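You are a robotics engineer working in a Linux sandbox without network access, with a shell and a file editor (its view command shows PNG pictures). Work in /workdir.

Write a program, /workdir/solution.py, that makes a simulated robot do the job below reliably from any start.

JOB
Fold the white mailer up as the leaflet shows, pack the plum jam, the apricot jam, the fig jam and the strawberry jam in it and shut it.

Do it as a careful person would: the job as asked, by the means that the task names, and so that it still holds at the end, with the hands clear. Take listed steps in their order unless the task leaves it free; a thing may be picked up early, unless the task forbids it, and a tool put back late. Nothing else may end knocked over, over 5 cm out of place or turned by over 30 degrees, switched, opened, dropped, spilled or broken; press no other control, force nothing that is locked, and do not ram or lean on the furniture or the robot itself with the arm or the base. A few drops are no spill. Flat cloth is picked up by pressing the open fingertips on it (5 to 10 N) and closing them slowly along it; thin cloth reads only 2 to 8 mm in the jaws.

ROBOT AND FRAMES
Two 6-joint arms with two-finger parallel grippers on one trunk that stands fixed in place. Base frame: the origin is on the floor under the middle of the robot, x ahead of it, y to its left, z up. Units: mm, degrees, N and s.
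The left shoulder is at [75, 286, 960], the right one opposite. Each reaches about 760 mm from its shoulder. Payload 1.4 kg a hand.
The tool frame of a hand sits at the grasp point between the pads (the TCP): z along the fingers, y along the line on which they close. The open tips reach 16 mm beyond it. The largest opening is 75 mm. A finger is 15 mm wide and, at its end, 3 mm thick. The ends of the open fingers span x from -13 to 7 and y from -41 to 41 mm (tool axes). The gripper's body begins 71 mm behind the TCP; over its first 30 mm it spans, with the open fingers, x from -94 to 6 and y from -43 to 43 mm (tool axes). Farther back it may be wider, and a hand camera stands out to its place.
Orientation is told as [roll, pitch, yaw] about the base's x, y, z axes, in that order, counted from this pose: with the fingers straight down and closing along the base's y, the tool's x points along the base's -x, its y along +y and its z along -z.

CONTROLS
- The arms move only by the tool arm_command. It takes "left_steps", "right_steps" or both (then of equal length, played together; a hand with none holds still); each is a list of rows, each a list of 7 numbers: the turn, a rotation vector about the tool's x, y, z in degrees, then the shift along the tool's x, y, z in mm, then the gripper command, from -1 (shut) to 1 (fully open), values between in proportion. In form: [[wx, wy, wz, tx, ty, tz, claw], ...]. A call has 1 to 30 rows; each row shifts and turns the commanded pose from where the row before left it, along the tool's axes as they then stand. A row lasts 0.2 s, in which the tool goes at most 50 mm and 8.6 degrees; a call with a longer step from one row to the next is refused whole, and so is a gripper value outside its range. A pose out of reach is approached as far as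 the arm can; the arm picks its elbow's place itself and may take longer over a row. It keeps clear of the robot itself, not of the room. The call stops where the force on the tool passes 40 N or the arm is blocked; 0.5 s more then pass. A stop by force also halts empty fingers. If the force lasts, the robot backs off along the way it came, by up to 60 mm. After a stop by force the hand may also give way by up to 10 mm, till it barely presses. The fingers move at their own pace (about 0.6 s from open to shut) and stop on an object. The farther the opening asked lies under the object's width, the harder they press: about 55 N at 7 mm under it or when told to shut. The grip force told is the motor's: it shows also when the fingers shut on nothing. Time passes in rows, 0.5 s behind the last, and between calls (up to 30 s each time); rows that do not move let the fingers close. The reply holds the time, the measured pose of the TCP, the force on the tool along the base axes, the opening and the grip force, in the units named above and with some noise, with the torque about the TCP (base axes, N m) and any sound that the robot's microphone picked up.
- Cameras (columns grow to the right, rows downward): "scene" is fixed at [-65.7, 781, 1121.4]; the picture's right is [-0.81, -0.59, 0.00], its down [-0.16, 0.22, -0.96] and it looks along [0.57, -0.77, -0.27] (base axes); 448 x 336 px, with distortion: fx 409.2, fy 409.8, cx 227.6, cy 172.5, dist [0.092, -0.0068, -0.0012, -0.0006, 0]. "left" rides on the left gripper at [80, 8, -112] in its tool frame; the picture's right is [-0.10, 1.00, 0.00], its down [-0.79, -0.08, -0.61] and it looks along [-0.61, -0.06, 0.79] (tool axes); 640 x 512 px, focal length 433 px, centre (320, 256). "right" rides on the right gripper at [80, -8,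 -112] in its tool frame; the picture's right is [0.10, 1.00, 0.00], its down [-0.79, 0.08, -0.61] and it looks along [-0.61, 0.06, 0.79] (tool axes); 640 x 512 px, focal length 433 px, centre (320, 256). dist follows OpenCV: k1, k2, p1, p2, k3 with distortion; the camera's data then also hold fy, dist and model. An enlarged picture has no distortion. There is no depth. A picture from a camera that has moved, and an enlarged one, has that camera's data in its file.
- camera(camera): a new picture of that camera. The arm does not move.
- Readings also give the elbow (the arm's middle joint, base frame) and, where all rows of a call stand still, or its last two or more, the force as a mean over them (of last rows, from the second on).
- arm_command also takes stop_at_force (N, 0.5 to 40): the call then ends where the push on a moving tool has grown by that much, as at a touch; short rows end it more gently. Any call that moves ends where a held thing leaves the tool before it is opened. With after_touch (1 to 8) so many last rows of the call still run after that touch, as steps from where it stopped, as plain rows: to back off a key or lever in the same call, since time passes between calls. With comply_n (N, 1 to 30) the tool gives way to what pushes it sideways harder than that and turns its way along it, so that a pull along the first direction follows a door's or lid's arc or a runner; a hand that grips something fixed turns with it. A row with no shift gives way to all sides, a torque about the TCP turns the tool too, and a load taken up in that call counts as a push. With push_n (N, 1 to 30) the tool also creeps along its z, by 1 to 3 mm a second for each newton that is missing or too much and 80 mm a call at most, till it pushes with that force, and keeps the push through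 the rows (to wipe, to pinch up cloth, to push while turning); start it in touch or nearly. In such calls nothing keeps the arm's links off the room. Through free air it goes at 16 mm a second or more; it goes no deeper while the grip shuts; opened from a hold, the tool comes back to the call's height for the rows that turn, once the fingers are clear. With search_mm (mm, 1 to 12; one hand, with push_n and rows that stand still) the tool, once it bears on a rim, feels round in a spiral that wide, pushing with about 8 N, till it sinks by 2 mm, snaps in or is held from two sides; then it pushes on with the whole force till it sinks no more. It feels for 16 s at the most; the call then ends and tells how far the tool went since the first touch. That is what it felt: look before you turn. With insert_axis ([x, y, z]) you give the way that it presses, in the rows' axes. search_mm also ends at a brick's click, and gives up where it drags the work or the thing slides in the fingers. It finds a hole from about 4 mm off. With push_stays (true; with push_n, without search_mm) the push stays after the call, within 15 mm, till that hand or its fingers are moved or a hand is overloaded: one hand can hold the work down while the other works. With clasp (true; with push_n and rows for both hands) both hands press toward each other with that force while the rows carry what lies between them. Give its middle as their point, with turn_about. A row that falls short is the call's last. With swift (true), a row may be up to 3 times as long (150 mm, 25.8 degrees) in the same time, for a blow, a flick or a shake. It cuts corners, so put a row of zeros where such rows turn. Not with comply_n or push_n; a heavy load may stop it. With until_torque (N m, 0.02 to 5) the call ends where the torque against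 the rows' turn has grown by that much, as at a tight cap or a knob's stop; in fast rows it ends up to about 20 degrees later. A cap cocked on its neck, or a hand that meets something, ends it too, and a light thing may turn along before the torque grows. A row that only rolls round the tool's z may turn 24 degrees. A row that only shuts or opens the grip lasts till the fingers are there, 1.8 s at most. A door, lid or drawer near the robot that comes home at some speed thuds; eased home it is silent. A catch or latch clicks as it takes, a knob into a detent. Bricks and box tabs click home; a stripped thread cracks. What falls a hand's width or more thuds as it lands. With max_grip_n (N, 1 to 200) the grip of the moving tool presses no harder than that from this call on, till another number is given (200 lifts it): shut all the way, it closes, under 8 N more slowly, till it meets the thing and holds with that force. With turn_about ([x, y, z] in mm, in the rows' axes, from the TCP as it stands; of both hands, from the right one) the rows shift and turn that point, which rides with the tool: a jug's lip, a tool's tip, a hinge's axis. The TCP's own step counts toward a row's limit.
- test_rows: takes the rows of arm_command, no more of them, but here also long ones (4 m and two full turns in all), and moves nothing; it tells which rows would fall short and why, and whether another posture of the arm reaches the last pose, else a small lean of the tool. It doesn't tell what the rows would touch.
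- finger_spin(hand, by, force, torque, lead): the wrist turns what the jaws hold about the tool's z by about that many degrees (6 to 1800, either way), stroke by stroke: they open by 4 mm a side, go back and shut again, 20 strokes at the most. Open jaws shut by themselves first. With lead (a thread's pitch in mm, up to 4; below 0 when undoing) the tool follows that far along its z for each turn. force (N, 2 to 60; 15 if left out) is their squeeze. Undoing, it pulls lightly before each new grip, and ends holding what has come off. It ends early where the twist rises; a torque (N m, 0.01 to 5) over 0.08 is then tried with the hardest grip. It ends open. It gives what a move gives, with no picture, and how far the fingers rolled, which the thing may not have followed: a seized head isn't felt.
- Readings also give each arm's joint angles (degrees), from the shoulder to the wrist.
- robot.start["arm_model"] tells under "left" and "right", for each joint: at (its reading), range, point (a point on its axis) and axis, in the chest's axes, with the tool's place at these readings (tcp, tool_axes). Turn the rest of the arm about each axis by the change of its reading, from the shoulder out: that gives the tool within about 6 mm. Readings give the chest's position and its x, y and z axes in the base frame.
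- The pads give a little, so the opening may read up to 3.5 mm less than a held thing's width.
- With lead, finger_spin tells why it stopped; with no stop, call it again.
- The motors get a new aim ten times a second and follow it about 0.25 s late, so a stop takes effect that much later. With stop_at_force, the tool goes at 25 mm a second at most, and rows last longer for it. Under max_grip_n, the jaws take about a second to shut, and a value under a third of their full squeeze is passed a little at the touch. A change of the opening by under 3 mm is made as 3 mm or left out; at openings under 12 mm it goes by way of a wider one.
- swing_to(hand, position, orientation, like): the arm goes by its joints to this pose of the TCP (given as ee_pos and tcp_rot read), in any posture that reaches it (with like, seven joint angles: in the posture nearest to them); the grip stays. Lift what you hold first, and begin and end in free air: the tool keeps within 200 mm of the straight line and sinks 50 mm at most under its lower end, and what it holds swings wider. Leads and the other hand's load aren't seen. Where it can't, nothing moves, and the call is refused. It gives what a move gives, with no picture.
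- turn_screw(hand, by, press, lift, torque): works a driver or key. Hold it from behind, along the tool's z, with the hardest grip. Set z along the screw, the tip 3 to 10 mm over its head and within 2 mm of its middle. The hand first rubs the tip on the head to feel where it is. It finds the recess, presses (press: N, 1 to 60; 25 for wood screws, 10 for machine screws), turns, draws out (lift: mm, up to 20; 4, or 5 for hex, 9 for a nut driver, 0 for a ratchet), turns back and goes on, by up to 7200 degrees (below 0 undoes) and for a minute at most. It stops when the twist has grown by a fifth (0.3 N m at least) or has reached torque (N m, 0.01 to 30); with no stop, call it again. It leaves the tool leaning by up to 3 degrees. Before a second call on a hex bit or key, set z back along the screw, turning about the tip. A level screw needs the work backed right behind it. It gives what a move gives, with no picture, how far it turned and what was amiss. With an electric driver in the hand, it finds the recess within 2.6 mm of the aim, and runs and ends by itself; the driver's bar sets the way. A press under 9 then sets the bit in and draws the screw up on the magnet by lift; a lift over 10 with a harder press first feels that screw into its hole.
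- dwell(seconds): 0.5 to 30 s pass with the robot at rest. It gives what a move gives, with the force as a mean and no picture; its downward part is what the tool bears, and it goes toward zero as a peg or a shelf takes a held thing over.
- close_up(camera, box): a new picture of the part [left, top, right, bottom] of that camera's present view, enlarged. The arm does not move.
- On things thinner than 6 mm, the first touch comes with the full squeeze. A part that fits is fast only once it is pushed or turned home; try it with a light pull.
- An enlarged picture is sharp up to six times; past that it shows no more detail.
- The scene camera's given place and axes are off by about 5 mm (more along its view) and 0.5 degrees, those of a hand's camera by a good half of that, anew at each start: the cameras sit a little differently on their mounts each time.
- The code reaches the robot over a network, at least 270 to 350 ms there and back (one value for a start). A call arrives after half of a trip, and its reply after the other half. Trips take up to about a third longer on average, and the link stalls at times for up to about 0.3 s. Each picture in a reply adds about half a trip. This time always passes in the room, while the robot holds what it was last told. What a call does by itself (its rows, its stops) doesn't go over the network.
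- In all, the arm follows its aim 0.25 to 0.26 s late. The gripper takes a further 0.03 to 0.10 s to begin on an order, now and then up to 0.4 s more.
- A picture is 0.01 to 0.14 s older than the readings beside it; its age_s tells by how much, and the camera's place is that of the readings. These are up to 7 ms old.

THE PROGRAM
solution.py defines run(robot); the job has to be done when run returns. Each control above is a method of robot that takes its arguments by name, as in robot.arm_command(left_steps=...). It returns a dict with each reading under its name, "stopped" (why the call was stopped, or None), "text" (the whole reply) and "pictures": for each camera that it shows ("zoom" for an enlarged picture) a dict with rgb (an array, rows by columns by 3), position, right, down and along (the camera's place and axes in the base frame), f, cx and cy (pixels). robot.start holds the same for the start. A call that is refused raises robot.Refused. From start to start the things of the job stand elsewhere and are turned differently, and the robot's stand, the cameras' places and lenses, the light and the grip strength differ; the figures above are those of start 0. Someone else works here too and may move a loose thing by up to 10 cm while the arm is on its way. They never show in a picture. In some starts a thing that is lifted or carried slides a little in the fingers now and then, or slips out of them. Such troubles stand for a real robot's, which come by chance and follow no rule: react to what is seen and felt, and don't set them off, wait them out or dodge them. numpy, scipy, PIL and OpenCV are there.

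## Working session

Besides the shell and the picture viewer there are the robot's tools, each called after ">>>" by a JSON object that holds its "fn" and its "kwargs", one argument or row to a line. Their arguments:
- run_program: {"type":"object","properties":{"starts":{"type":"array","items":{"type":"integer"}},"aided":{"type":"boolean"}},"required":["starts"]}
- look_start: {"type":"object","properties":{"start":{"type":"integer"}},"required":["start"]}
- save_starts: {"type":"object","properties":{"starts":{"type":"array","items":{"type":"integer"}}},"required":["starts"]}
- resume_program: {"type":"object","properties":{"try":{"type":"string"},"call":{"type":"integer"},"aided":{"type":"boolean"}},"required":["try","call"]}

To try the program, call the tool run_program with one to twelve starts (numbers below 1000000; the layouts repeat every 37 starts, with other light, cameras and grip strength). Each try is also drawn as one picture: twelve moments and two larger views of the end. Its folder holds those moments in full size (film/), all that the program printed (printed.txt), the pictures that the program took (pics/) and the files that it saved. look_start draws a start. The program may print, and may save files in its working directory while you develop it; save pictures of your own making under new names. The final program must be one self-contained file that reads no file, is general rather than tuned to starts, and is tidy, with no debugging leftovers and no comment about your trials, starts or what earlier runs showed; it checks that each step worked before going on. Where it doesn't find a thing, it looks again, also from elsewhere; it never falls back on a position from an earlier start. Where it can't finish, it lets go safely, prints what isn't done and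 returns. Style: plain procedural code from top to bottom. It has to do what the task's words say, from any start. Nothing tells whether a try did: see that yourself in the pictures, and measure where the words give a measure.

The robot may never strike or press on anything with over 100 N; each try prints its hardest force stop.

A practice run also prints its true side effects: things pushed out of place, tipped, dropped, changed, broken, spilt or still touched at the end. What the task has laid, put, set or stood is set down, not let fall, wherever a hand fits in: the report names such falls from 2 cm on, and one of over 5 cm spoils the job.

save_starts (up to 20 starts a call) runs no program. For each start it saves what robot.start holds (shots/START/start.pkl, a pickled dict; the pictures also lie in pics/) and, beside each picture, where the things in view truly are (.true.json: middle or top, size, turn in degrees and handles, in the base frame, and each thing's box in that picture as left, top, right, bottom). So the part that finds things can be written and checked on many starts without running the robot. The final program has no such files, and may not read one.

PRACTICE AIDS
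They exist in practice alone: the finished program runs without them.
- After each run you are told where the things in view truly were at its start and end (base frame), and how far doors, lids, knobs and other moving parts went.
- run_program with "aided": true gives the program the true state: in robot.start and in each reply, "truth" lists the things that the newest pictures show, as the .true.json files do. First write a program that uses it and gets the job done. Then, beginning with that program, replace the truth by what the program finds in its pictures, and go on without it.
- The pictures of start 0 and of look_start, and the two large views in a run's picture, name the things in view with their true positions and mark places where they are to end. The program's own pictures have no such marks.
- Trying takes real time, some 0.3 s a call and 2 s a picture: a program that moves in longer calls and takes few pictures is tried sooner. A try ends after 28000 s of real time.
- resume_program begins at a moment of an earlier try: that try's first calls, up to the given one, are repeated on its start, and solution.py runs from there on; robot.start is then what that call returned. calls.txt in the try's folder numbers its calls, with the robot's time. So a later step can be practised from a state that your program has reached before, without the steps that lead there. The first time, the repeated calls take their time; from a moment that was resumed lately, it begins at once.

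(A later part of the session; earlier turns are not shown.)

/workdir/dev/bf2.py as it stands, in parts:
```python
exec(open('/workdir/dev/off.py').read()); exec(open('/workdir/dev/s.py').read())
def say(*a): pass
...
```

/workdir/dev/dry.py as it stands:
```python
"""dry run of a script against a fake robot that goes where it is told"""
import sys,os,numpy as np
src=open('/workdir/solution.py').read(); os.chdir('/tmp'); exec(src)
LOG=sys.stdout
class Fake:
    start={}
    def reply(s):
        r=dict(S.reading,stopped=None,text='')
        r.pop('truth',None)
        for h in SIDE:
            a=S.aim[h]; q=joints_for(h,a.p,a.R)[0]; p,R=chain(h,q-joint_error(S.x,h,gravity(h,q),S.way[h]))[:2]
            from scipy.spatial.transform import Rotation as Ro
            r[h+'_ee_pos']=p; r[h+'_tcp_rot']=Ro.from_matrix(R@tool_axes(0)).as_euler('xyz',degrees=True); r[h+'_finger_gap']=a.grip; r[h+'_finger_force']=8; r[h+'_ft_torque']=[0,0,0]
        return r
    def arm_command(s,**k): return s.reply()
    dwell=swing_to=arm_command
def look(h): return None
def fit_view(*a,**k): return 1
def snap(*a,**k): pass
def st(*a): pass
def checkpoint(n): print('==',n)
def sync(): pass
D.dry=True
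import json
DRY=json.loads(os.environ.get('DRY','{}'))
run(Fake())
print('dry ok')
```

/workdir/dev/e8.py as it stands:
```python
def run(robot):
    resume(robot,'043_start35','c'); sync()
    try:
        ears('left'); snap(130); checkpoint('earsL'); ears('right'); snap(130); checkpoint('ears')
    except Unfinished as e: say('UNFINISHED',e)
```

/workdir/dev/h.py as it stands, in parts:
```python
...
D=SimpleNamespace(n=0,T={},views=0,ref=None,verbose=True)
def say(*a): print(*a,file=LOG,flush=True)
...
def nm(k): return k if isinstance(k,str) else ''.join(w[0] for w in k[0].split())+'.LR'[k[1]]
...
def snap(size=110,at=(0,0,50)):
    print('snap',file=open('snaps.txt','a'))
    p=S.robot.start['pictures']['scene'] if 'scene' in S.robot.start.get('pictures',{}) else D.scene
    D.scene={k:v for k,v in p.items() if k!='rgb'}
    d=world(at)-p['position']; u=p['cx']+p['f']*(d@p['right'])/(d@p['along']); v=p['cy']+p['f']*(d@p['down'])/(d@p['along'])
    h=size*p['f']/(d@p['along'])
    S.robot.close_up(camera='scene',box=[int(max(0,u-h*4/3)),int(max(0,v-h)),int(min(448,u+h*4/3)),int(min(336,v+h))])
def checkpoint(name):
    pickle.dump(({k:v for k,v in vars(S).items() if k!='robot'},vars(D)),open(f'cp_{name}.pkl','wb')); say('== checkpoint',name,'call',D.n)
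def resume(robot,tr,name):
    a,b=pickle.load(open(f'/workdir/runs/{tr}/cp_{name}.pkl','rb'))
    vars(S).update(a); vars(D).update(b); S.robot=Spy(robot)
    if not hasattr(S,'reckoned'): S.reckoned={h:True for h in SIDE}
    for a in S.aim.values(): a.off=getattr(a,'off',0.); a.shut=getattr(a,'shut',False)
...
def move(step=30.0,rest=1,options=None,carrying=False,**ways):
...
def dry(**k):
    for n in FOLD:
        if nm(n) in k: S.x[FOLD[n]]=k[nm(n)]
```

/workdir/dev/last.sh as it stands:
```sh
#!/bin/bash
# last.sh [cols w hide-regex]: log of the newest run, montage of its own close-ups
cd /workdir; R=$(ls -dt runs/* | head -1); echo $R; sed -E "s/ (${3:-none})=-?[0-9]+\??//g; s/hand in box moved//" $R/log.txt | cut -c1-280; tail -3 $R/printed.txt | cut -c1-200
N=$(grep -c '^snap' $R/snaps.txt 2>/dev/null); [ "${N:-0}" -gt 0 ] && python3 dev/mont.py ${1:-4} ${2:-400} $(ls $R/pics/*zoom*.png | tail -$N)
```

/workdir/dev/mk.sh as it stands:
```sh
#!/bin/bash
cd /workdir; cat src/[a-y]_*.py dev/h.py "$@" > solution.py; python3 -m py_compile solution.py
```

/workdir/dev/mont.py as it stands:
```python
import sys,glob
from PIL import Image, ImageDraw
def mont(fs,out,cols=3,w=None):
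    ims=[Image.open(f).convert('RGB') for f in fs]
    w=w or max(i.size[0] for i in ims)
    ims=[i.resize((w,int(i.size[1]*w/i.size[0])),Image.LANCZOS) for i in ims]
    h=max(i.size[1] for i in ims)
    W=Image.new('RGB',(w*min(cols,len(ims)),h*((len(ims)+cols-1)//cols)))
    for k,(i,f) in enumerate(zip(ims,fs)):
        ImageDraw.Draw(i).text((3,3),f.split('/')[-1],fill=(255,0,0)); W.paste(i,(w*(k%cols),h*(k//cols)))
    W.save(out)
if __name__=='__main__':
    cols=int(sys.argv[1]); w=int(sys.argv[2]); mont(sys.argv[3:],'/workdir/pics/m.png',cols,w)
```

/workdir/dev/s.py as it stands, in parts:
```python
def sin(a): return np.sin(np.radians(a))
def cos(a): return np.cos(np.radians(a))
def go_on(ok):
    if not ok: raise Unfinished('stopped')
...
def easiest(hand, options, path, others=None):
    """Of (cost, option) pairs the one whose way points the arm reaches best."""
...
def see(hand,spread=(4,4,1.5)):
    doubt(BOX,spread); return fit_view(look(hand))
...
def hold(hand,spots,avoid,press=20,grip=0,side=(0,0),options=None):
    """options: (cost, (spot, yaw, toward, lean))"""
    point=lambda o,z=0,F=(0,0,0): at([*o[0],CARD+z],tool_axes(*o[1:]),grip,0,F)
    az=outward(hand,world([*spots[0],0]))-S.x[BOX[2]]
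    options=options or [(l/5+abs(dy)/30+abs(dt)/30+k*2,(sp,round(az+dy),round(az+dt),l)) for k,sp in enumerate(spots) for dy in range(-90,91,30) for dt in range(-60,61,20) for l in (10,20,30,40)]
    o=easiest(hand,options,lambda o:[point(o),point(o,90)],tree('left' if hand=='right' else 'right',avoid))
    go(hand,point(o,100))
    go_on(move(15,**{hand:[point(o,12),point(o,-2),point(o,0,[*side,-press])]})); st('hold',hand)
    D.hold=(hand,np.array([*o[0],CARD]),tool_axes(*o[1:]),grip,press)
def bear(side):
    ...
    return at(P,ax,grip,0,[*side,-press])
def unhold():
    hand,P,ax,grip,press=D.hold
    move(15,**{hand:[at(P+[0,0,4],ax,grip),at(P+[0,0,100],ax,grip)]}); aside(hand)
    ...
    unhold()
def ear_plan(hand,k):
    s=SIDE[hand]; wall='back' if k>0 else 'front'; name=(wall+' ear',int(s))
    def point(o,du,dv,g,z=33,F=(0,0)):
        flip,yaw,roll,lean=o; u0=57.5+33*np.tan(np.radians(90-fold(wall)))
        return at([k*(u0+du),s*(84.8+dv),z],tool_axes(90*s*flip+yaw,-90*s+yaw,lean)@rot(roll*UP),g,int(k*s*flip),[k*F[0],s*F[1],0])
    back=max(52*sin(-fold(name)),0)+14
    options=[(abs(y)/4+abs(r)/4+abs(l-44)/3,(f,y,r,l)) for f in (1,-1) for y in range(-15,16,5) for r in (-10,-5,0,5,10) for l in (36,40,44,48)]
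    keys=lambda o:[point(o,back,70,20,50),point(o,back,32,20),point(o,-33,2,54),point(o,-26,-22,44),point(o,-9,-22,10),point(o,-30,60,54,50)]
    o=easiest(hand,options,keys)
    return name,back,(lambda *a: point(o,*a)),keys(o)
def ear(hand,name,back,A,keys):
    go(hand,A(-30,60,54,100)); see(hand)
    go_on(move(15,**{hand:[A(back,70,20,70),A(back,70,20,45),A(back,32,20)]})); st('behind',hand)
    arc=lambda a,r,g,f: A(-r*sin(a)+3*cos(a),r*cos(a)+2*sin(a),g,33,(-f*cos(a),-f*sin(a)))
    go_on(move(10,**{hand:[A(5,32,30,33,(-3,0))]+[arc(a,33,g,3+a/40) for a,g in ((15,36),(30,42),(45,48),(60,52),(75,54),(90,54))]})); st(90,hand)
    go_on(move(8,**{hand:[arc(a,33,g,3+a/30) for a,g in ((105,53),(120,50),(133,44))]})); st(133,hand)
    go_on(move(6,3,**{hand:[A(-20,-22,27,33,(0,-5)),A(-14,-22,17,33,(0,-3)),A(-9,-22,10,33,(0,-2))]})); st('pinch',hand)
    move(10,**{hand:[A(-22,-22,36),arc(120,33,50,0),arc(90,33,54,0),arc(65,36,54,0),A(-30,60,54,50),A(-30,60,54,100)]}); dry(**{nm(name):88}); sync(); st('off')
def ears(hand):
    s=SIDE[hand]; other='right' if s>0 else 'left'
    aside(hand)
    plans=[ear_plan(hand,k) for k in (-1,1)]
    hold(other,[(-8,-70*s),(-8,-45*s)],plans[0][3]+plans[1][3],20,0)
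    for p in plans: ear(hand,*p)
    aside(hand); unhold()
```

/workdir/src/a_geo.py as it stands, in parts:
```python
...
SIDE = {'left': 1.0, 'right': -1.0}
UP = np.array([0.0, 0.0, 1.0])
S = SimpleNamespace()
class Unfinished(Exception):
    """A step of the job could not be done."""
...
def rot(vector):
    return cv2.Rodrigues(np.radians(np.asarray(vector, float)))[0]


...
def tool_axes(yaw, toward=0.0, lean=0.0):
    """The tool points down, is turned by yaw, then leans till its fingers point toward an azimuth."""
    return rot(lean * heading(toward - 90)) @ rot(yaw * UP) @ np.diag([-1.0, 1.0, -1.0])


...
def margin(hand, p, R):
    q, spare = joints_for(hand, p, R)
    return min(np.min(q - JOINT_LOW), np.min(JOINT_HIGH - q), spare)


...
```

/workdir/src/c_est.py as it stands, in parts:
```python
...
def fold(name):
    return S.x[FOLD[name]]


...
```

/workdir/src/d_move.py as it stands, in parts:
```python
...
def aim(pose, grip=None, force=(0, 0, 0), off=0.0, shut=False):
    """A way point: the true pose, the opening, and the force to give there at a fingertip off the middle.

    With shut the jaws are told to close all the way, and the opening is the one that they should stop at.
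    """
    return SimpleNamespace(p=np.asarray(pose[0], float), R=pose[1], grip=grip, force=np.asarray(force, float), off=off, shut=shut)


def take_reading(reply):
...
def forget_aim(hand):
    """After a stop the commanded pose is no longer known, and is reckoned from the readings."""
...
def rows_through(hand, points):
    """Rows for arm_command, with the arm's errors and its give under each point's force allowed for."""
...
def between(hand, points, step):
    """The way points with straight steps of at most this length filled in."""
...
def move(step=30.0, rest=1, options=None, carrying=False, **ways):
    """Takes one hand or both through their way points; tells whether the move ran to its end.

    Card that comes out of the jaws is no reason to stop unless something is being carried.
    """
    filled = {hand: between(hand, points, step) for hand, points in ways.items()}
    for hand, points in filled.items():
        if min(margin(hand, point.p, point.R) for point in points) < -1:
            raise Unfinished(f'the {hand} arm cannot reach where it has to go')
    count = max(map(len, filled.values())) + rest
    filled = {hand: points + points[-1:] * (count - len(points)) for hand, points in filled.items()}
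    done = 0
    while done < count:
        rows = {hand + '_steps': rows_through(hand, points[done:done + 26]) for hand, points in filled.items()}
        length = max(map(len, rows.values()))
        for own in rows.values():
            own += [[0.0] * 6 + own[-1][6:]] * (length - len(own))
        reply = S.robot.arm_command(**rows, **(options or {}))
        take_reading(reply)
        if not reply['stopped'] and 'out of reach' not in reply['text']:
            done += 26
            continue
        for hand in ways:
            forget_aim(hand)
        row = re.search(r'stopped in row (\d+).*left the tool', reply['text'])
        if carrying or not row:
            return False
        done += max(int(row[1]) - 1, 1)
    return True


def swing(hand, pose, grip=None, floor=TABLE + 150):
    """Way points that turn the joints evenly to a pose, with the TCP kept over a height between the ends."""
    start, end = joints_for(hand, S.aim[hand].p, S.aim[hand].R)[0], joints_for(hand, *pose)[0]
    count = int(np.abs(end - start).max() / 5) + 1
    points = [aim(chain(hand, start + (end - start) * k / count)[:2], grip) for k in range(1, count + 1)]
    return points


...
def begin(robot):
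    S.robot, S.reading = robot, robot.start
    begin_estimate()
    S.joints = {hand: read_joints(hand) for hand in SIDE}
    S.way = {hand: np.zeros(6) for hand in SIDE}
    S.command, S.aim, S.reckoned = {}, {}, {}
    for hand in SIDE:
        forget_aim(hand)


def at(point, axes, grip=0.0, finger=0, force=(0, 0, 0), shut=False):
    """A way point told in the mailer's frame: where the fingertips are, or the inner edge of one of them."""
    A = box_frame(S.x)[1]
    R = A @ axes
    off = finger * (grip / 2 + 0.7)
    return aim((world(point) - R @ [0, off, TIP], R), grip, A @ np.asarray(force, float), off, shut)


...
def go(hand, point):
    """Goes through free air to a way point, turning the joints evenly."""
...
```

```bash
cd /workdir && dev/last.sh 2 600 'iR|iL|wL|wR|tuck'
```

```text
runs/045_start35
   easiest (1, 0, 0, 44) margin 34 room 11
   easiest (1, 0, 0, 44) margin 13 room 11
   easiest ((-8, -70.0), 107, 47, 10) margin 16 room 37
190 hold r [-13.3 -72.6  -5.6] e [-5.3 -2.6 -8.4] F [-1.  -1.  16.8] g 0.0 37 front=83 feR=-6 feL=-6 back=84 beR=-41 beL=-40? lid=-73 B[392. 160.   4.]
193 fit l 0.83  [ 4.6  1.2 -0.6] box [388.4 168.9   4.5] true [392. 160.   4.]
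194 behind l [-95.5 115.6  28. ] e [-4.  -1.2 -5. ] F [ 0.1  1.7 -0.9] g 20.2 0 front=83 feR=-6 feL=-6 back=84 beR=-41 beL=-40? lid=-73? B[392. 160.   4.]
195 90 l [-60.4  84.1  32.6] e [-4.5 -2.7 -0.4] F [ 0.   2.8 -0.7] g 54.6 0 front=75 feR=-6 feL=101 back=83 beR=-41 tL=-2 beL=-40? lid=-73? B[398. 158.   0.]
   near 196 {'l body-iL': 5}
196 133 l [-75.3  57.9  36.2] e [-17.6  -5.9   3.2] F [ 1.   2.2 -1.1] g 43.7 0 front=59 feR=-6 feL=160 back=83 beR=-41 beL=-40? lid=-73? B[398. 158.   0.]
197 pinch l [-56.5  58.5  37.8] e [ 1.4 -4.3  4.8] F [ 0.5 -0.4  2.4] g 10.4 1 front=78 feR=-6 feL=169 back=82 beR=-41 beL=-40? lid=-73? B[396. 158.   2.]
198 off front=77 feR=-6 feL=95 back=82 beR=-41 tL=-2 beL=-40? lid=-73? B[396. 158.   2.]
200 fit l 0.9  [-4.8 -0.2 -0.1] box [396.6 167.5   2.2] true [396. 158.   2.]
201 behind l [118.2 113.8  30.5] e [-1.8 -3.  -2.5] F [ 3.5  0.9 -1.4] g 20.2 0 front=77 feR=-6 feL=95? back=82 beR=-41 tL=-2? beL=-40 lid=-73? B[396. 158.   2.]
202 90 l [59.7 81.3 37.6] e [ 3.4 -5.5  4.6] F [3.3 3.8 0.2] g 54.9 0 front=77 feR=-6 oR=2 feL=95? oL=-7 back=112 beR=-41 tL=2 beL=20 lid=-73? B[389. 151.   5.] tilt2 z774.0
203 133 l [69.3 56.6 40.2] e [11.2 -7.2  7.2] F [ 3.6  1.6 -0.5] g 43.7 0 front=77 feR=-6 feL=95? back=97 beR=-41 tL=2? beL=20 lid=-73 B[388. 151.   6.]
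204 pinch l [61.  57.  39.9] e [ 2.7 -5.8  6.9] F [-2.4 -0.3  1.7] g 10.1 0 front=77 feR=-6 feL=95? back=90 beR=-41 tL=2? beL=4 lid=-73 B[388. 151.   6.]
205 off front=77 feR=-6 feL=95? back=88 beR=-41 tL=2? beL=4 lid=-73? B[387. 151.   6.]
== checkpoint earsL call 209
   easiest (-1, 0, 0, 44) margin 49 room 35
   easiest (-1, -5, 0, 44) margin 34 room 15
   easiest ((-8, 70.0), -49, -19, 10) margin 44 room 12
212 hold l [-14.7  71.2  -1. ] e [-6.7  1.2 -3.8] F [ 1.3 -1.2 21.3] g 0.0 38 front=83 feR=-6 feL=83 back=87 beR=-41? beL=4 lid=-74 B[384. 151.   8.]
214 fit r 0.58  [-5.4  4.1  1.2] box [388.7 159.1   8.4] true [384. 151.   8.]
215 behind r [ -93.6 -116.4   34.6] e [0.5 0.4 1.6] F [-1.5 -1.2  0.8] g 20.2 0 front=83 feR=-6 feL=83 back=87 beR=-41? beL=4 lid=-74? B[384. 151.   8.]
216 90 r [-53.3 -77.3  39.6] e [5.3 9.5 6.6] F [-1.4 -2.3  0.6] g 54.6 0 front=78 feR=105 feL=82 back=86 beR=-41? beL=4 lid=-74? B[385. 151.   8.]
217 133 r [-72.8 -51.6  40.1] e [-12.4  12.1   7.1] F [ 1.2 -0.4  0.1] g 43.7 0 front=68 feR=145 feL=82 back=86 beR=-41? beL=4 lid=-74? B[385. 151.   8.]
218 pinch r [-61.1 -53.4  38.3] e [-0.5  9.4  5.3] F [ 1.4  1.3 -0.2] g 9.2 1 front=85 feR=172 feL=82 back=86 beR=-41? beL=4 lid=-74? B[385. 151.   8.]
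219 off front=81 feR=93 feL=82 back=86 beR=-41? beL=4 lid=-74? B[385. 151.   8.]
221 fit r 0.81  [0.5 3.2 3.6] box [388.7 155.6   8.7] true [385. 151.   8.]
222 behind r [ 117.9 -116.7   34.3] e [-0.3  1.1  1.3] F [-4.7 -1.6  0. ] g 20.4 0 front=81 feR=93? feL=82 back=86 beR=-40 beL=4 lid=-74? B[385. 151.   8.]
223 90 r [ 69.1 -86.5  37.3] e [14.8  2.7  4.3] F [ 3.9 -2.5  0.4] g 54.0 0 front=81 feR=93? tR=2 oR=-3 feL=82 back=104 beR=21 beL=4 lid=-74? B[382. 154.   7.] tilt1 z773.0
224 133 r [ 82.  -64.   43.2] e [25.8  1.8 10.2] F [-2.4 -7.8  1.8] g 44.0 0 front=81 feR=93? tR=2? oR=-2 feL=82 back=105 beR=14 beL=4 lid=-71 B[389. 160.  12.] tilt1 z773.0
225 pinch r [ 68.4 -63.3  37.9] e [11.9 -0.   4.9] F [-0.6 -4.5  3.4] g 9.0 0 front=81 feR=93 tR=2? feL=82 back=101 beR=13 beL=4 lid=-71? B[389. 161.  12.]
226 off front=81 feR=93? tR=2? feL=82 back=88 beR=4 beL=4 lid=-71? B[380. 155.   6.]
== checkpoint ears call 230
```

View /workdir/pics/m.png

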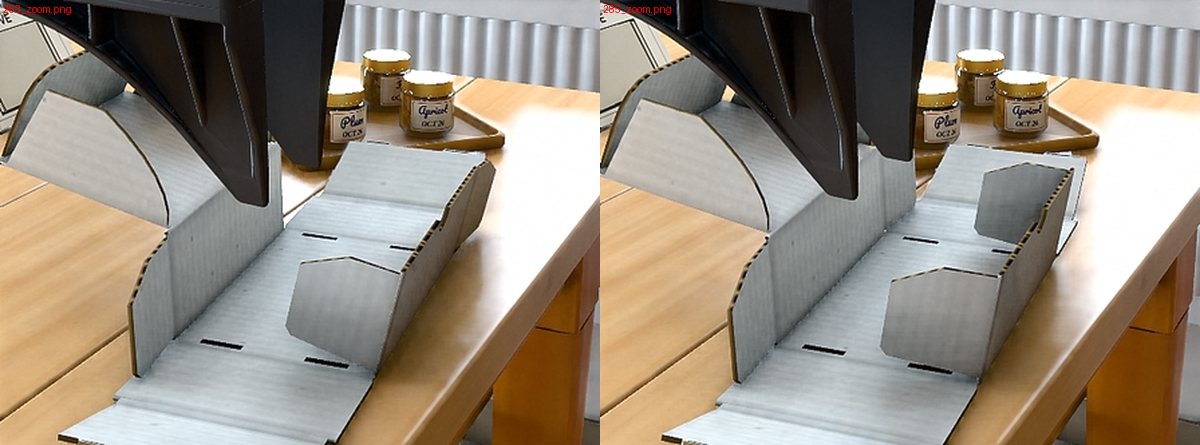

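```bash
cd /workdir && sed -E 's/ (iR|iL|tuck|wR)=-?[0-9]+\??//g' runs/043_start35/log.txt | cut -c1-230 | sed -n '/checkpoint front/,$p'; ls runs/043_start35/pics | tail -8
```

```text
== checkpoint front call 157
drag (-1, -10)
159 fit l 0.87 hand in box moved [-5.3  2.6  0.5] box [365.1 189.6  65.3] true [368. 181.  65.]
161 grip l [186.3  78.1  18.1] e [ 0.3  1.4 -3.9] F [-1.2  1.3 -0.5] g 2.8 11 front=83? feR=-6? feL=-6? wL=89 B[367. 181.  65.]
162 dragged l [ 171.4 -106.9   24.5] e [-0.2 -0.3  0.5] F [-1.9  2.1 -0.3] g 2.2 31 front=83? feR=-6? feL=-6? wL=89 B[391. 151.  22.] tilt2 z775.0
163 off front=83? feR=-6? feL=-6? wL=89 B[388. 151.  22.]
slant 10
165 fit l 0.95 hand in box moved [-4.2  2.2  0.2] box [389.1 159.4  22. ] true [388. 151.  22.]
holder (0, 0, 30)
169 hold r [-34.3   3.8  -6.1] e [-11.3  -4.2  -8.9] F [-2.9 -2.5 24.9] g 69.7 0 front=80 feR=-6 feL=-6 wL=89 B[389. 151.  22.]
171 grip l [180.8  77.3  28.9] e [-1.2 -0.1 -0.4] F [-0.3  0.   1.9] g 2.2 50 front=80 feR=-6 feL=-6 wL=88 B[389. 151.  22.]
172 (60, 35, -5, 0) l [126.2  97.3 104.1] e [-1.8  0.8 -3.3] F [ 6.3 -2.8 -5.4] g 2.2 50 front=80 feR=-6 feL=-6 back=52 wL=45 lid=-14 B[389. 151.  22.]
173 (120, 32, -8, -8) l [ 73.8  99.7 110. ] e [6.1 3.2 4.6] F [ 2.6  9.1 17.1] g 2.2 49 front=80 feR=-6 feL=-6 back=95 wL=44 lid=-54 B[389. 152.  22.]
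174 (160, 36, -2, -15) l [ 34.9 101.1  73.4] e [-1.6  4.6 -1.7] F [ 1.1  6.9 19.7] g 2.2 50 front=80 feR=-6? feL=-6 back=150 beL=-38 wL=44 lid=-117 B[389. 152.  22.]
175 held l [ 34.9 101.1  73.4] e [-1.6  4.6 -1.7] F [ 1.1  6.9 19.7] g 2.2 50 front=80 feR=-6? feL=-6 back=159 beL=-72 wL=45 lid=-127 B[389. 152.  22.]
176 back l [109.3  79.2 108.1] e [-2.5  1.8 -1.7] F [-1.4  0.6 -5.3] g 2.2 50 front=80 feR=-6 feL=-6 back=90 beL=-40 wL=86 lid=-73 B[391. 152.  22.]
177 off l [ 83.5  82.9 172.1] e [-4.4  3.7 -1.5] F [ 1.2 -0.4 -0.7] g 40.0 0 front=80 feR=-6 feL=-6 back=87 beL=-40 wL=86 lid=-73 B[391. 152.  22.]
== checkpoint back call 180
drag (1, 0)
182 fit l 0.61 hand in box moved [ 2.8 -2.3 -0.4] box [389.5 161.5  21.5] true [391. 152.  22.]
184 grip l [-60.5 -30.1  21.8] e [-3.  -0.1 -0.2] F [-0.8  0.9 -0.4] g 2.2 30 front=89 feR=-6 feL=-6 back=85 beR=-41 beL=-40? wL=86? lid=-73 B[389. 149.  20.]
185 dragged l [-58.8  -5.1  23.8] e [-3.4  1.4 -0.2] F [ 1.4 -1.3 -1.1] g 2.2 31 front=88 feR=-6 feL=-6 back=84 beR=-41 beL=-40? wL=86? lid=-73 B[392. 160.   4.] tilt1 z773.0
186 off front=83 feR=-6 feL=-6 back=84 beR=-41 beL=-40? wL=86? lid=-73 B[392. 160.   4.]
== checkpoint c call 187
212_left.json
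212_left.png
229_zoom.json
229_zoom.png
231_left.json
231_left.png
237_zoom.json
237_zoom.png
```

```bash
cd /workdir && python3 - <<'EOF'
s=open('dev/s.py').read()
old=s[s.index('def ear_plan('):s.index('def ears(')]
new='''def ear_plan(hand,k):
    s=SIDE[hand]; wall='back' if k>0 else 'front'; name=(wall+' ear',int(s))
    def point(o,du,dv,g,low=0,F=(0,0),up=0):
        flip,yaw,roll,lean=o; z=33-21*low; u0=57.5+z*np.tan(np.radians(90-fold(wall)))
        return at([k*(u0+du),s*(84.8+dv),z+up],rot([0,12*k*low,0])@tool_axes(90*s*flip+yaw,-90*s+yaw,lean-16*low)@rot(roll*UP),g,int(k*s*flip),[k*F[0],s*F[1],0])
    back=max(52*sin(-fold(name)),0)+14
    options=[(abs(y)/4+abs(r)/4+abs(l-44)/3,(f,y,r,l)) for f in (1,-1) for y in range(-15,16,5) for r in (-10,-5,0,5,10) for l in (36,40,44,48)]
    keys=lambda o:[point(o,back,60,15,1,up=50),point(o,back,26,15,1),point(o,-20,28,40,1),point(o,-33,2,54),point(o,-26,-22,44),point(o,-9,-22,10),point(o,-30,60,54,up=20)]
    o=easiest(hand,options,keys)
    return name,back,(lambda *a,**k: point(o,*a,**k)),keys(o)
def ear(hand,name,back,A,keys):
    go(hand,A(-30,60,54,up=70)); see(hand)
    go_on(move(15,**{hand:[A(back,60,15,1,up=70),A(back,55,15,1,up=20),A(back,26,15,1)]})); st('behind',hand)
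    arc=lambda a,r,g,f,low=0: A(-r*sin(a)+3*cos(a),r*cos(a)+2*sin(a),g,low,(-f*cos(a),-f*sin(a)))
    go_on(move(10,**{hand:[A(8,32,20,1,(-3,0))]+[arc(a,35,g,3,1) for a,g in ((15,28),(30,36),(45,44))]})); st(45,hand)
    go_on(move(10,**{hand:[arc(a,33,g,3+a/40,low) for a,g,low in ((60,50,.6),(75,54,.25),(90,54,0))]})); st(90,hand)
    go_on(move(8,**{hand:[arc(a,33,g,3+a/30) for a,g in ((105,51),(120,45),(133,38))]})); st(133,hand)
    go_on(move(6,3,**{hand:[A(-20,-22,25,0,(0,-5)),A(-14,-22,17,0,(0,-3)),A(-9,-22,11,0,(0,-2))]})); st('pinch',hand)
    move(10,**{hand:[A(-22,-22,36),arc(120,33,50,0),arc(90,33,54,0),arc(65,36,54,0),A(-30,60,54,up=20),A(-30,60,54,up=70)]}); dry(**{nm(name):88}); sync(); st('off')
'''
s=s.replace(old,new)
open('dev/s.py','w').write(s)
EOF
dev/mk.sh dev/s.py dev/e8.py && time python3 dev/dry.py
```

```text
   easiest (1, 0, 0, 44) margin 28 room 11
   easiest (1, 10, 0, 40) margin 13 room 13
   easiest ((-8, -70.0), 107, 47, 10) margin 16 room 31
   near 196 {'l body-iL': 5}
== earsL
   easiest (-1, 0, 0, 44) margin 53 room 36
   easiest (1, 0, 0, 44) margin -9 room 10
   easiest ((-8, 70.0), -14, -14, 10) margin 43 room 12
   near 211 {'l body-wL': 4}
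   margin right [458.8  17.5 884.5] (array([ 22.7,  41.4,  89.2,  31.7,  49. , 115.8]), np.float64(107.95869402168972))
   margin right [515.1  58.6 794.1] (array([ 26.5,  86.6,  13.8,  78.7,  59.7, 116.3]), np.float64(-9.171216912762361))
UNFINISHED the right arm cannot reach where it has to go
dry ok
real	0m6.516s
user	0m6.498s
sys	0m0.053s
```

```bash
cd /workdir && python3 - <<'EOF'
s=open('dev/s.py').read()
s=s.replace("-90*s+yaw,lean-16*low)","-90*s+yaw,lean-(16 if flip>0 else 2)*low)")
open('dev/s.py','w').write(s)
EOF
dev/mk.sh dev/s.py dev/e8.py && time python3 dev/dry.py
```

```text
   easiest (1, 0, 0, 44) margin 28 room 11
   easiest (-1, 15, 0, 44) margin 18 room 21
   easiest ((-8, -70.0), 107, 47, 10) margin 16 room 18
   near 196 {'l body-iL': 5}
== earsL
   easiest (-1, 0, 0, 44) margin 44 room 20
   easiest (-1, -15, 0, 44) margin 16 room 23
   easiest ((-8, 70.0), -14, -14, 10) margin 43 room 12
   near 212 {'l body-wL': 4}
== ears
dry ok
real	0m6.719s
user	0m6.861s
sys	0m0.048s
```

>>> {"fn": "resume_program", "kwargs": {
  "try": "043_start35",
  "call": 187,
  "aided": true
}}

```text
start 35: the program ran to its end; ended at 730 s after 50 calls; force stops 0; side effects: none; picture: runs/046_start35/film.png
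truly, at the start (base frame, mm): white mailer middle [388.0, 149.0, 771.0], turned -86.0 degrees; plum jam middle [497.0, -108.0, 799.0], turned -120.0 degrees; white mailer inside top [392.0, 149.0, 773.0], turned -86.0 degrees; apricot jam middle [443.0, -167.0, 799.0], turned -144.0 degrees; fig jam middle [502.0, -221.0, 799.0], turned -120.0 degrees; strawberry jam middle [556.0, -162.0, 799.0], turned -144.0 degrees; white mailer front wall middle [300.0, 142.0, 771.0], turned to 0.0 degrees (shut 90.0, open 0.0); white mailer right front ear middle [309.0, 32.0, 771.0], turned to -0.0 degrees (shut 90.0, open 0.0); white mailer right inner wall middle [402.0, -40.0, 771.0], turned to 0.0 degrees (shut 90.0, open 0.0); white mailer right wall top middle [400.0, -6.0, 771.0], turned to 0.0 degrees (shut 90.0, open 0.0); white mailer right outer wall middle [397.0, 29.0, 771.0], turned to -0.0 degrees (shut 90.0, open 0.0); jam tray middle [499.0, -164.0, 776.0], turned -132.0 degrees; white mailer left front ear middle [293.0, 252.0, 771.0], turned to -0.0 degrees (shut 90.0, open 0.0); white mailer left outer wall middle [379.0, 268.0, 771.0], turned to -0.0 degrees (shut 90.0, open 0.0); white mailer back wall middle [477.0, 155.0, 771.0], turned to -0.0 degrees (shut 90.0, open 0.0); white mailer right back ear middle [484.0, 45.0, 771.0], turned to 0.0 degrees (shut 90.0, open 0.0)
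truly, at the end (base frame, mm): white mailer middle [405.0, 160.0, 771.0], turned -92.0 degrees; plum jam middle [497.0, -108.0, 799.0], turned -120.0 degrees; white mailer inside top [409.0, 160.0, 773.0], turned -92.0 degrees; apricot jam middle [443.0, -167.0, 799.0], turned -144.0 degrees; fig jam middle [502.0, -221.0, 799.0], turned -120.0 degrees; strawberry jam middle [556.0, -162.0, 799.0], turned -144.0 degrees; white mailer left inner wall middle [412.0, 348.0, 781.0], turned to 17.3 degrees (shut 90.0, open 0.0); white mailer left front ear middle [372.0, 249.0, 805.0], turned to 83.7 degrees (shut 90.0, open 0.0); white mailer right inner wall middle [398.0, -27.0, 783.0], turned to 20.8 degrees (shut 90.0, open 0.0); white mailer left wall top middle [411.0, 315.0, 772.0], turned to -0.8 degrees (shut 90.0, open 0.0); white mailer left outer wall middle [410.0, 280.0, 772.0], turned to 0.3 degrees (shut 90.0, open 0.0); white mailer right front ear middle [340.0, 52.0, 802.0], turned to 1.6 degrees (shut 90.0, open 0.0); white mailer right wall top middle [399.0, 5.0, 771.0], turned to -0.0 degrees (shut 90.0, open 0.0); white mailer left back ear middle [454.0, 243.0, 809.0], turned to 89.3 degrees (shut 90.0, open 0.0); jam tray middle [499.0, -164.0, 776.0], turned -132.0 degrees; white mailer front wall middle [344.0, 162.0, 802.0], turned to 82.9 degrees (shut 90.0, open 0.0)
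truly, parts that move: white mailer front wall turns from 90 (shut) to 0 (open) degrees: 0 at the start, 0 to 87.9 on the way, 82.9 at the end; white mailer right front ear turns from 90 (shut) to 0 (open) degrees: -0 at the start, -6.2 to 5 on the way, 1.6 at the end; white mailer right inner wall turns from 90 (shut) to 0 (open) degrees: 0 at the start, 0 to 21 on the way, 20.8 at the end; white mailer right wall top turns from 90 (shut) to 0 (open) degrees: 0 at the start, 0 to 0 on the way, -0 at the end; white mailer right outer wall turns from 90 (shut) to 0 (open) degrees: -0 at the start, -0 to 1.1 on the way, 0 at the end; white mailer left front ear turns from 90 (shut) to 0 (open) degrees: -0 at the start, -6.2 to 170.1 on the way, 83.7 at the end; white mailer left outer wall turns from 90 (shut) to 0 (open) degrees: -0 at the start, -0 to 0.4 on the way, 0.3 at the end; white mailer back wall turns from 90 (shut) to 0 (open) degrees: -0 at the start, -0 to 93.3 on the way, 66.3 at the end
```

```bash
cd /workdir && dev/last.sh 2 600 'iR|iL|wL|wR|tuck'
```

```text
runs/046_start35
   easiest (1, 0, 0, 44) margin 28 room 11
   easiest (-1, 15, 0, 44) margin 18 room 21
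   easiest ((-8, -70.0), 107, 47, 10) margin 16 room 18
190 hold r [-13.2 -72.   -5.4] e [-5.2 -2.  -8.2] F [ 0.9  1.4 19.2] g 0.0 37 front=83 feR=-6 feL=-6 back=84 beR=-41 beL=-40? lid=-73 B[392. 160.   4.]
193 fit l 0.83  [ 4.3  1.1 -0.7] box [388.6 169.1   4.5] true [392. 160.   4.]
194 behind l [-88.3 109.8   5.2] e [-1.9 -1.  -5.1] F [0.2 0.2 1.5] g 15.1 0 front=83 feR=-6 feL=-6 back=84 beR=-41 beL=-40? lid=-73? B[392. 160.   4.]
195 45 l [-56.1 110.7   6.3] e [ 2.3 -0.3 -1. ] F [-3.4  6.4  7.9] g 43.7 0 front=86 feR=-6 feL=45 back=84 beR=-41 beL=-40? lid=-73? B[393. 160.   3.]
196 90 l [-59.2  83.7  33.3] e [-3.3 -3.1  0.3] F [-1.   1.4  0.8] g 54.3 0 front=79 feR=-6 feL=98 back=84 beR=-41 beL=-40? lid=-73? B[394. 160.   3.]
   near 197 {'l body-iL': 5}
197 133 l [-74.5  57.   36.3] e [-19.7  -6.8   3.3] F [2.2 2.  0.2] g 38.6 0 front=62 feR=-6 feL=154 back=84 beR=-41 beL=-40? lid=-73? B[394. 160.   3.]
198 pinch l [-60.4  57.7  37.8] e [-2.  -5.1  4.8] F [1.2 0.4 0.3] g 11.5 1 front=77 feR=-6 feL=170 back=83 beR=-41 beL=-40? lid=-73? B[394. 159.   3.]
199 off front=77 feR=-6 feL=93 back=83 beR=-41 tL=-2 beL=-40? lid=-73? B[394. 159.   3.]
202 fit l 0.26  [-4.1  0.2  1.5] box [393.7 167.4   3.3] true [394. 159.   3.]
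203 behind l [113.4 109.2  10.6] e [-1.  -3.7  0.2] F [-0.1  0.5  0.2] g 15.4 0 front=77 feR=-6 feL=93? back=83 beR=-41 tL=-2? beL=-41 lid=-73? B[394. 159.   3.]
204 45 l [ 51.1 111.9   6.9] e [-6.6 -4.9 -0.6] F [3.  4.4 3.8] g 43.4 0 front=77 feR=-6 feL=93? back=93 beR=-41 beL=51 lid=-73? B[393. 159.   3.]
205 90 l [48.3 82.6 36.3] e [ -6.8 -11.4   3.3] F [1.3 2.  0.1] g 53.8 0 front=77 feR=-6 feL=93 back=93? beR=-41 beL=108 lid=-73? B[393. 159.   3.]
206 133 l [68.5 62.1 40.4] e [14.3 -6.8  7.4] F [ 1.1  3.7 -1.8] g 38.1 0 front=77 feR=-6 feL=93 back=82 beR=-41 beL=137 lid=-73? B[400. 155.  -1.] tilt1 z772.0
   !! 207 stopped in row 6 (left hand): the held thing left the tool; the commanded pose is now the measured one
208 pinch l [66.1 62.6 37.1] e [ 7.8 -1.8  4.1] F [-0.9  2.6  3.6] g 11.5 1 front=77 feR=-6 feL=93 back=93 beR=-41 beL=160 lid=-73? B[402. 152.  -3.]
209 off front=77 feR=-6 feL=93? back=86 beR=-41 beL=90 lid=-73? B[402. 152.  -3.]
== checkpoint earsL call 214
   easiest (-1, 0, 0, 44) margin 42 room 20
   easiest (-1, -5, 0, 44) margin 21 room 15
   easiest ((-8, 70.0), -39, -9, 10) margin 42 room 15
217 hold l [-14.1  70.7  -0.8] e [-6.1  0.7 -3.6] F [ 1.2 -0.5 19. ] g 0.0 37 front=77 feR=-6 feL=84 back=85 beR=-41? beL=90 lid=-75 B[402. 152.  -3.]
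219 fit r 0.54  [ 0.   1.2 -0. ] box [401.4 159.5  -2.5] true [402. 152.  -3.]
220 behind r [ -68.4 -106.5   21.6] e [19.5  4.3 11.3] F [-0.5 -1.1  1.1] g 15.1 0 front=76 feR=-2 feL=84 back=84 beR=-41? beL=89 lid=-75? B[404. 159.  -3.]
221 45 r [ -38.7 -101.1   26.3] e [21.3  9.9 19.1] F [-2.4 -1.5  0.3] g 44.2 0 front=77 feR=5 feL=84 back=84 beR=-41? beL=89 lid=-75? B[404. 159.  -3.]
222 90 r [-45.  -66.1  57.5] e [15.3 20.7 24.5] F [-2.4 -1.5  0.1] g 54.3 0 front=83 feR=2 feL=84 back=83 beR=-41? beL=89 lid=-75? B[404. 159.  -3.]
223 133 r [-62.5 -47.7  51. ] e [-3.4 16.1 18. ] F [-1.4 -1.   0.3] g 37.8 0 front=83 feR=2 feL=84 back=83 beR=-41? beL=89 lid=-75? B[404. 159.  -3.]
224 pinch r [-53.7 -51.6  48.3] e [ 9.1 11.2 15.3] F [ 1.3  1.5 -0.8] g 10.9 0 front=88 feR=2 feL=84 back=83 beR=-41? beL=89 lid=-75? B[404. 159.  -3.]
225 off front=83 feR=2 feL=84 back=83 beR=-41? beL=89 lid=-75? B[404. 159.  -3.]
227 fit r 0.62  [-4.1  1.5  2.3] box [406.4 165.1  -2.1] true [404. 159.  -3.]
228 behind r [ 127.7 -105.4   38.1] e [12.7  6.1 27.8] F [-3.2 -1.8 -0.4] g 15.1 0 front=83 feR=2? feL=84 back=83 beR=-41 beL=89 lid=-75 B[404. 159.  -3.]
229 45 r [  64.4 -108.4   25.9] e [ 6.   4.5 18.6] F [ 4.   0.  -0.5] g 43.4 0 front=83 feR=2? feL=84 back=83? beR=31 beL=89 lid=-75? B[404. 159.  -3.]
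230 90 r [ 65.5 -78.2  57.7] e [ 9.4 11.  24.7] F [ 2.5 -0.7 -0.6] g 53.5 0 front=83 feR=2? feL=84 back=71 beR=109 beL=89 lid=-75 B[403. 159.  -3.]
231 133 r [ 86.7 -49.8  72.5] e [31.8 15.7 39.5] F [-2.2 -2.7  0.1] g 37.5 0 front=83 feR=2? feL=84 back=61 beR=59 beL=89 lid=-74 B[405. 160.  -2.]
232 pinch r [ 71.5 -53.   61.3] e [12.9 10.3 28.3] F [-3.1 -2.6  0.1] g 10.6 0 front=83 feR=2? feL=84 back=66 beR=59 beL=89 lid=-74 B[405. 160.  -2.]
233 off front=83 feR=2? feL=84 back=66 beR=44 beL=89 lid=-74? B[405. 160.  -2.]
== checkpoint ears call 237
```

View /workdir/pics/m.png

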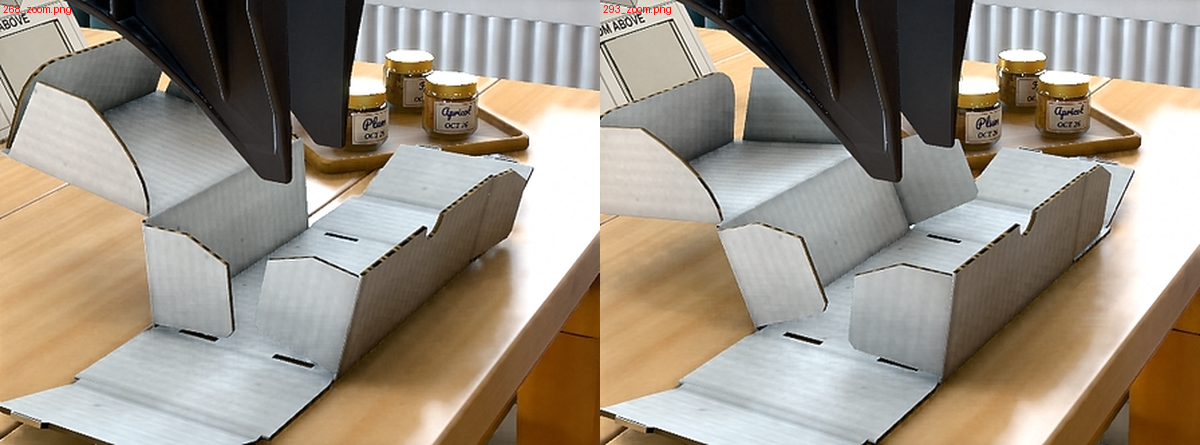

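```bash
cd /workdir && python3 - <<'EOF'
s=open('src/d_move.py').read()
old=s[s.index("    filled = {hand: between(hand, points, step)"):s.index("def swing(")]
new='''    filled = {hand: between(hand, points, step) for hand, points in ways.items()}
    for hand, points in filled.items():
        if min(margin(hand, point.p, point.R) for point in points) < -1:
            raise Unfinished(f'the {hand} arm cannot reach where it has to go')
    count = max(map(len, filled.values())) + rest
    filled = {hand: points + points[-1:] * (count - len(points)) for hand, points in filled.items()}
    done = 0
    while done < count:
        for hand, point in S.holding.items():
            if hand not in filled and S.aim[hand] is not point:
                filled[hand] = [point] * count
        rows = {hand + '_steps': rows_through(hand, points[done:done + 26]) for hand, points in filled.items()}
        length = max(map(len, rows.values()))
        for own in rows.values():
            own += [[0.0] * 6 + own[-1][6:]] * (length - len(own))
        reply = S.robot.arm_command(**rows, **(options or {}))
        take_reading(reply)
        if not reply['stopped'] and 'out of reach' not in reply['text']:
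            done += 26
            continue
        for hand in SIDE:
            forget_aim(hand)
        row = re.search(r'stopped in row (\\d+).*left the tool', reply['text'])
        if carrying or not row:
            return False
        done += max(int(row[1]) - 1, 1)
    return True


'''
s=s.replace(old,new)
s=s.replace("S.command, S.aim, S.reckoned = {}, {}, {}","S.command, S.aim, S.reckoned, S.holding = {}, {}, {}, {}")
open('src/d_move.py','w').write(s)
s=open('dev/h.py').read()
s=s.replace("    if not hasattr(S,'reckoned')","    if not hasattr(S,'holding'): S.holding={}\n    if not hasattr(S,'reckoned')")
open('dev/h.py','w').write(s)
s=open('dev/s.py').read()
s=s.replace("    D.hold=(hand,np.array","    S.holding={hand:S.aim[hand]}; D.hold=(hand,np.array")
s=s.replace("def unhold():\n    hand,P,ax,grip,press=D.hold","def unhold():\n    hand,P,ax,grip,press=D.hold; S.holding={}")
open('dev/s.py','w').write(s)
EOF
cat > dev/e8.py <<'EOF'
def run(robot):
    resume(robot,'046_start35','earsL'); sync(); forget_aim('right')
    try:
        ears('right'); snap(130); checkpoint('ears')
    except Unfinished as e: say('UNFINISHED',e)
EOF
dev/mk.sh dev/s.py dev/e8.py && time python3 dev/dry.py
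```

```text
   easiest (-1, 0, 0, 44) margin 42 room 20
   easiest (-1, -5, 0, 44) margin 21 room 15
   easiest ((-8, 70.0), -39, -9, 10) margin 42 room 15
== ears
dry ok
real	0m3.560s
user	0m3.577s
sys	0m0.060s
```

>>> {"fn": "resume_program", "kwargs": {
  "try": "046_start35",
  "call": 214,
  "aided": true
}}

```text
start 35: the program ran to its end; ended at 732 s after 24 calls; force stops 0; side effects: none; picture: runs/047_start35/film.png
truly, at the start (base frame, mm): white mailer middle [388.0, 149.0, 771.0], turned -86.0 degrees; plum jam middle [497.0, -108.0, 799.0], turned -120.0 degrees; white mailer inside top [392.0, 149.0, 773.0], turned -86.0 degrees; apricot jam middle [443.0, -167.0, 799.0], turned -144.0 degrees; fig jam middle [502.0, -221.0, 799.0], turned -120.0 degrees; strawberry jam middle [556.0, -162.0, 799.0], turned -144.0 degrees; white mailer front wall middle [300.0, 142.0, 771.0], turned to 0.0 degrees (shut 90.0, open 0.0); white mailer right front ear middle [309.0, 32.0, 771.0], turned to -0.0 degrees (shut 90.0, open 0.0); white mailer right inner wall middle [402.0, -40.0, 771.0], turned to 0.0 degrees (shut 90.0, open 0.0); white mailer right wall top middle [400.0, -6.0, 771.0], turned to 0.0 degrees (shut 90.0, open 0.0); white mailer right outer wall middle [397.0, 29.0, 771.0], turned to -0.0 degrees (shut 90.0, open 0.0); jam tray middle [499.0, -164.0, 776.0], turned -132.0 degrees; white mailer left front ear middle [293.0, 252.0, 771.0], turned to -0.0 degrees (shut 90.0, open 0.0); white mailer left outer wall middle [379.0, 268.0, 771.0], turned to -0.0 degrees (shut 90.0, open 0.0); white mailer back wall middle [477.0, 155.0, 771.0], turned to -0.0 degrees (shut 90.0, open 0.0); white mailer right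 back ear middle [484.0, 45.0, 771.0], turned to 0.0 degrees (shut 90.0, open 0.0)
truly, at the end (base frame, mm): white mailer middle [414.0, 160.0, 771.0], turned -85.0 degrees; plum jam middle [461.0, -115.0, 799.0], turned -120.0 degrees; white mailer inside top [418.0, 160.0, 773.0], turned -85.0 degrees; apricot jam middle [443.0, -167.0, 799.0], turned -144.0 degrees; fig jam middle [502.0, -221.0, 799.0], turned -120.0 degrees; strawberry jam middle [556.0, -162.0, 799.0], turned -144.0 degrees; white mailer left inner wall middle [397.0, 347.0, 781.0], turned to 17.3 degrees (shut 90.0, open 0.0); white mailer left front ear middle [366.0, 247.0, 806.0], turned to 76.9 degrees (shut 90.0, open 0.0); white mailer left wall top middle [400.0, 314.0, 772.0], turned to -0.8 degrees (shut 90.0, open 0.0); white mailer right inner wall middle [430.0, -26.0, 783.0], turned to 20.9 degrees (shut 90.0, open 0.0); white mailer left outer wall middle [403.0, 279.0, 772.0], turned to 0.2 degrees (shut 90.0, open 0.0); white mailer left back ear middle [441.0, 248.0, 804.0], turned to 89.4 degrees (shut 90.0, open 0.0); jam tray middle [499.0, -164.0, 776.0], turned -132.0 degrees; white mailer right wall top middle [428.0, 6.0, 771.0], turned to 0.0 degrees (shut 90.0, open 0.0); white mailer right front ear middle [382.0, 74.0, 806.0], turned to 94.3 degrees (shut 90.0, open 0.0); white mailer right outer wall middle [425.0, 40.0, 771.0], turned to -0.0 degrees (shut 90.0, open 0.0)
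truly, parts that move: white mailer front wall turns from 90 (shut) to 0 (open) degrees: 0 at the start, 0 to 90.2 on the way, 77.5 at the end; white mailer right front ear turns from 90 (shut) to 0 (open) degrees: -0 at the start, -6.2 to 165.4 on the way, 94.3 at the end; white mailer right inner wall turns from 90 (shut) to 0 (open) degrees: 0 at the start, 0 to 21 on the way, 20.9 at the end; white mailer right wall top turns from 90 (shut) to 0 (open) degrees: 0 at the start, 0 to 0 on the way, 0 at the end; white mailer right outer wall turns from 90 (shut) to 0 (open) degrees: -0 at the start, -0 to 1.1 on the way, -0 at the end; white mailer left front ear turns from 90 (shut) to 0 (open) degrees: -0 at the start, -6.2 to 170.1 on the way, 76.9 at the end; white mailer left outer wall turns from 90 (shut) to 0 (open) degrees: -0 at the start, -0 to 0.3 on the way, 0.2 at the end; white mailer back wall turns from 90 (shut) to 0 (open) degrees: -0 at the start, -0 to 93.3 on the way, 84.8 at the end
```

```bash
cd /workdir && dev/last.sh 1 700 'iR|iL|wL|wR|tuck'
```

```text
runs/047_start35
   easiest (-1, 0, 0, 44) margin 42 room 20
   easiest (-1, -5, 0, 44) margin 21 room 19
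   easiest ((-8, 70.0), -9, -9, 10) margin 42 room 21
218 hold l [-13.8  70.7  -0.8] e [-5.8  0.7 -3.6] F [ 1.3 -0.3 19.1] g 0.0 37 front=77 feR=-6 feL=79 back=84 beR=-41? beL=90 lid=-75 B[402. 152.  -3.]
220 fit r 0.49  [ 1.   1.5 -0.5] box [400.9 158.6  -2.9] true [402. 152.  -3.]
221 behind r [ -88.7 -110.5   10.8] e [-0.7  0.3  0.5] F [-0.7 -1.9  1.8] g 15.1 0 front=77 feR=-6 feL=79 back=84 beR=-41? beL=90 lid=-75? B[402. 152.  -3.]
222 45 r [ -53.9 -108.2   11.9] e [6.1 2.8 4.6] F [-2.5 -2.6  1.3] g 43.7 0 front=90 feR=50 feL=77 back=84 beR=-41? beL=90 lid=-75? B[403. 152.  -3.]
223 90 r [-54.8 -71.4  43.5] e [ 5.4 15.4 10.5] F [-1.  -2.3  0.3] g 54.6 0 front=74 feR=113 feL=77 back=84 beR=-41? beL=90 lid=-75? B[403. 152.  -3.]
224 133 r [-71.8 -50.   41.7] e [-12.7  13.8   8.7] F [-0.3 -0.7  1. ] g 37.5 0 front=67 feR=150 feL=77 back=84 beR=-41? beL=90 lid=-75? B[403. 152.  -3.]
225 pinch r [-61.4 -53.   39. ] e [1.4 9.8 6. ] F [ 0.6  1.2 -0.2] g 14.3 0 front=79 feR=165 feL=77 back=84 beR=-41? beL=90 lid=-75? B[403. 152.  -3.]
226 off front=78 feR=94 feL=77 back=84 beR=-41? beL=89 lid=-75? B[403. 152.  -3.]
228 fit r 0.72  [-6.2  0.4  2.7] box [404.9 157.6  -1.6] true [403. 152.  -3.]
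229 behind r [ 115.6 -113.4   11.1] e [ 0.8 -1.8  0.8] F [-2.6 -2.8  3.1] g 14.6 0 front=78 feR=94? feL=77 back=84 beR=-41 beL=89 lid=-75? B[403. 152.  -3.]
230 45 r [  67.7 -117.5   10. ] e [ 9.5 -4.5  2.8] F [ 7.  -4.6 11.1] g 44.2 0 front=78 feR=94? feL=77 back=84? beR=22 beL=89 lid=-75? B[403. 153.  -3.]
231 90 r [ 53.2 -79.1  38.7] e [-2.5 10.2  5.7] F [2.  0.2 0.1] g 53.8 0 front=78 feR=94? feL=77 back=78 beR=106 beL=89 lid=-75? B[403. 152.  -3.]
232 133 r [ 74.3 -58.7  44.1] e [19.8  6.8 11.1] F [-1.5 -4.9 -0.4] g 38.1 1 front=78 feR=94 feL=77 back=83 beR=132 beL=89 lid=-75? B[412. 158.   4.]
233 pinch r [ 70.3 -60.   41.8] e [12.1  3.3  8.8] F [ 0.4 -3.4  4. ] g 10.9 2 front=78 feR=94 feL=77 back=90 beR=155 beL=89 lid=-75? B[414. 159.   5.]
234 off front=78 feR=94? feL=77 back=87 beR=84 beL=89 lid=-75? B[414. 159.   5.]
   near 235 {'l body-wL': 1}
   near 236 {'l body-wL': -1}
== checkpoint ears call 238
```

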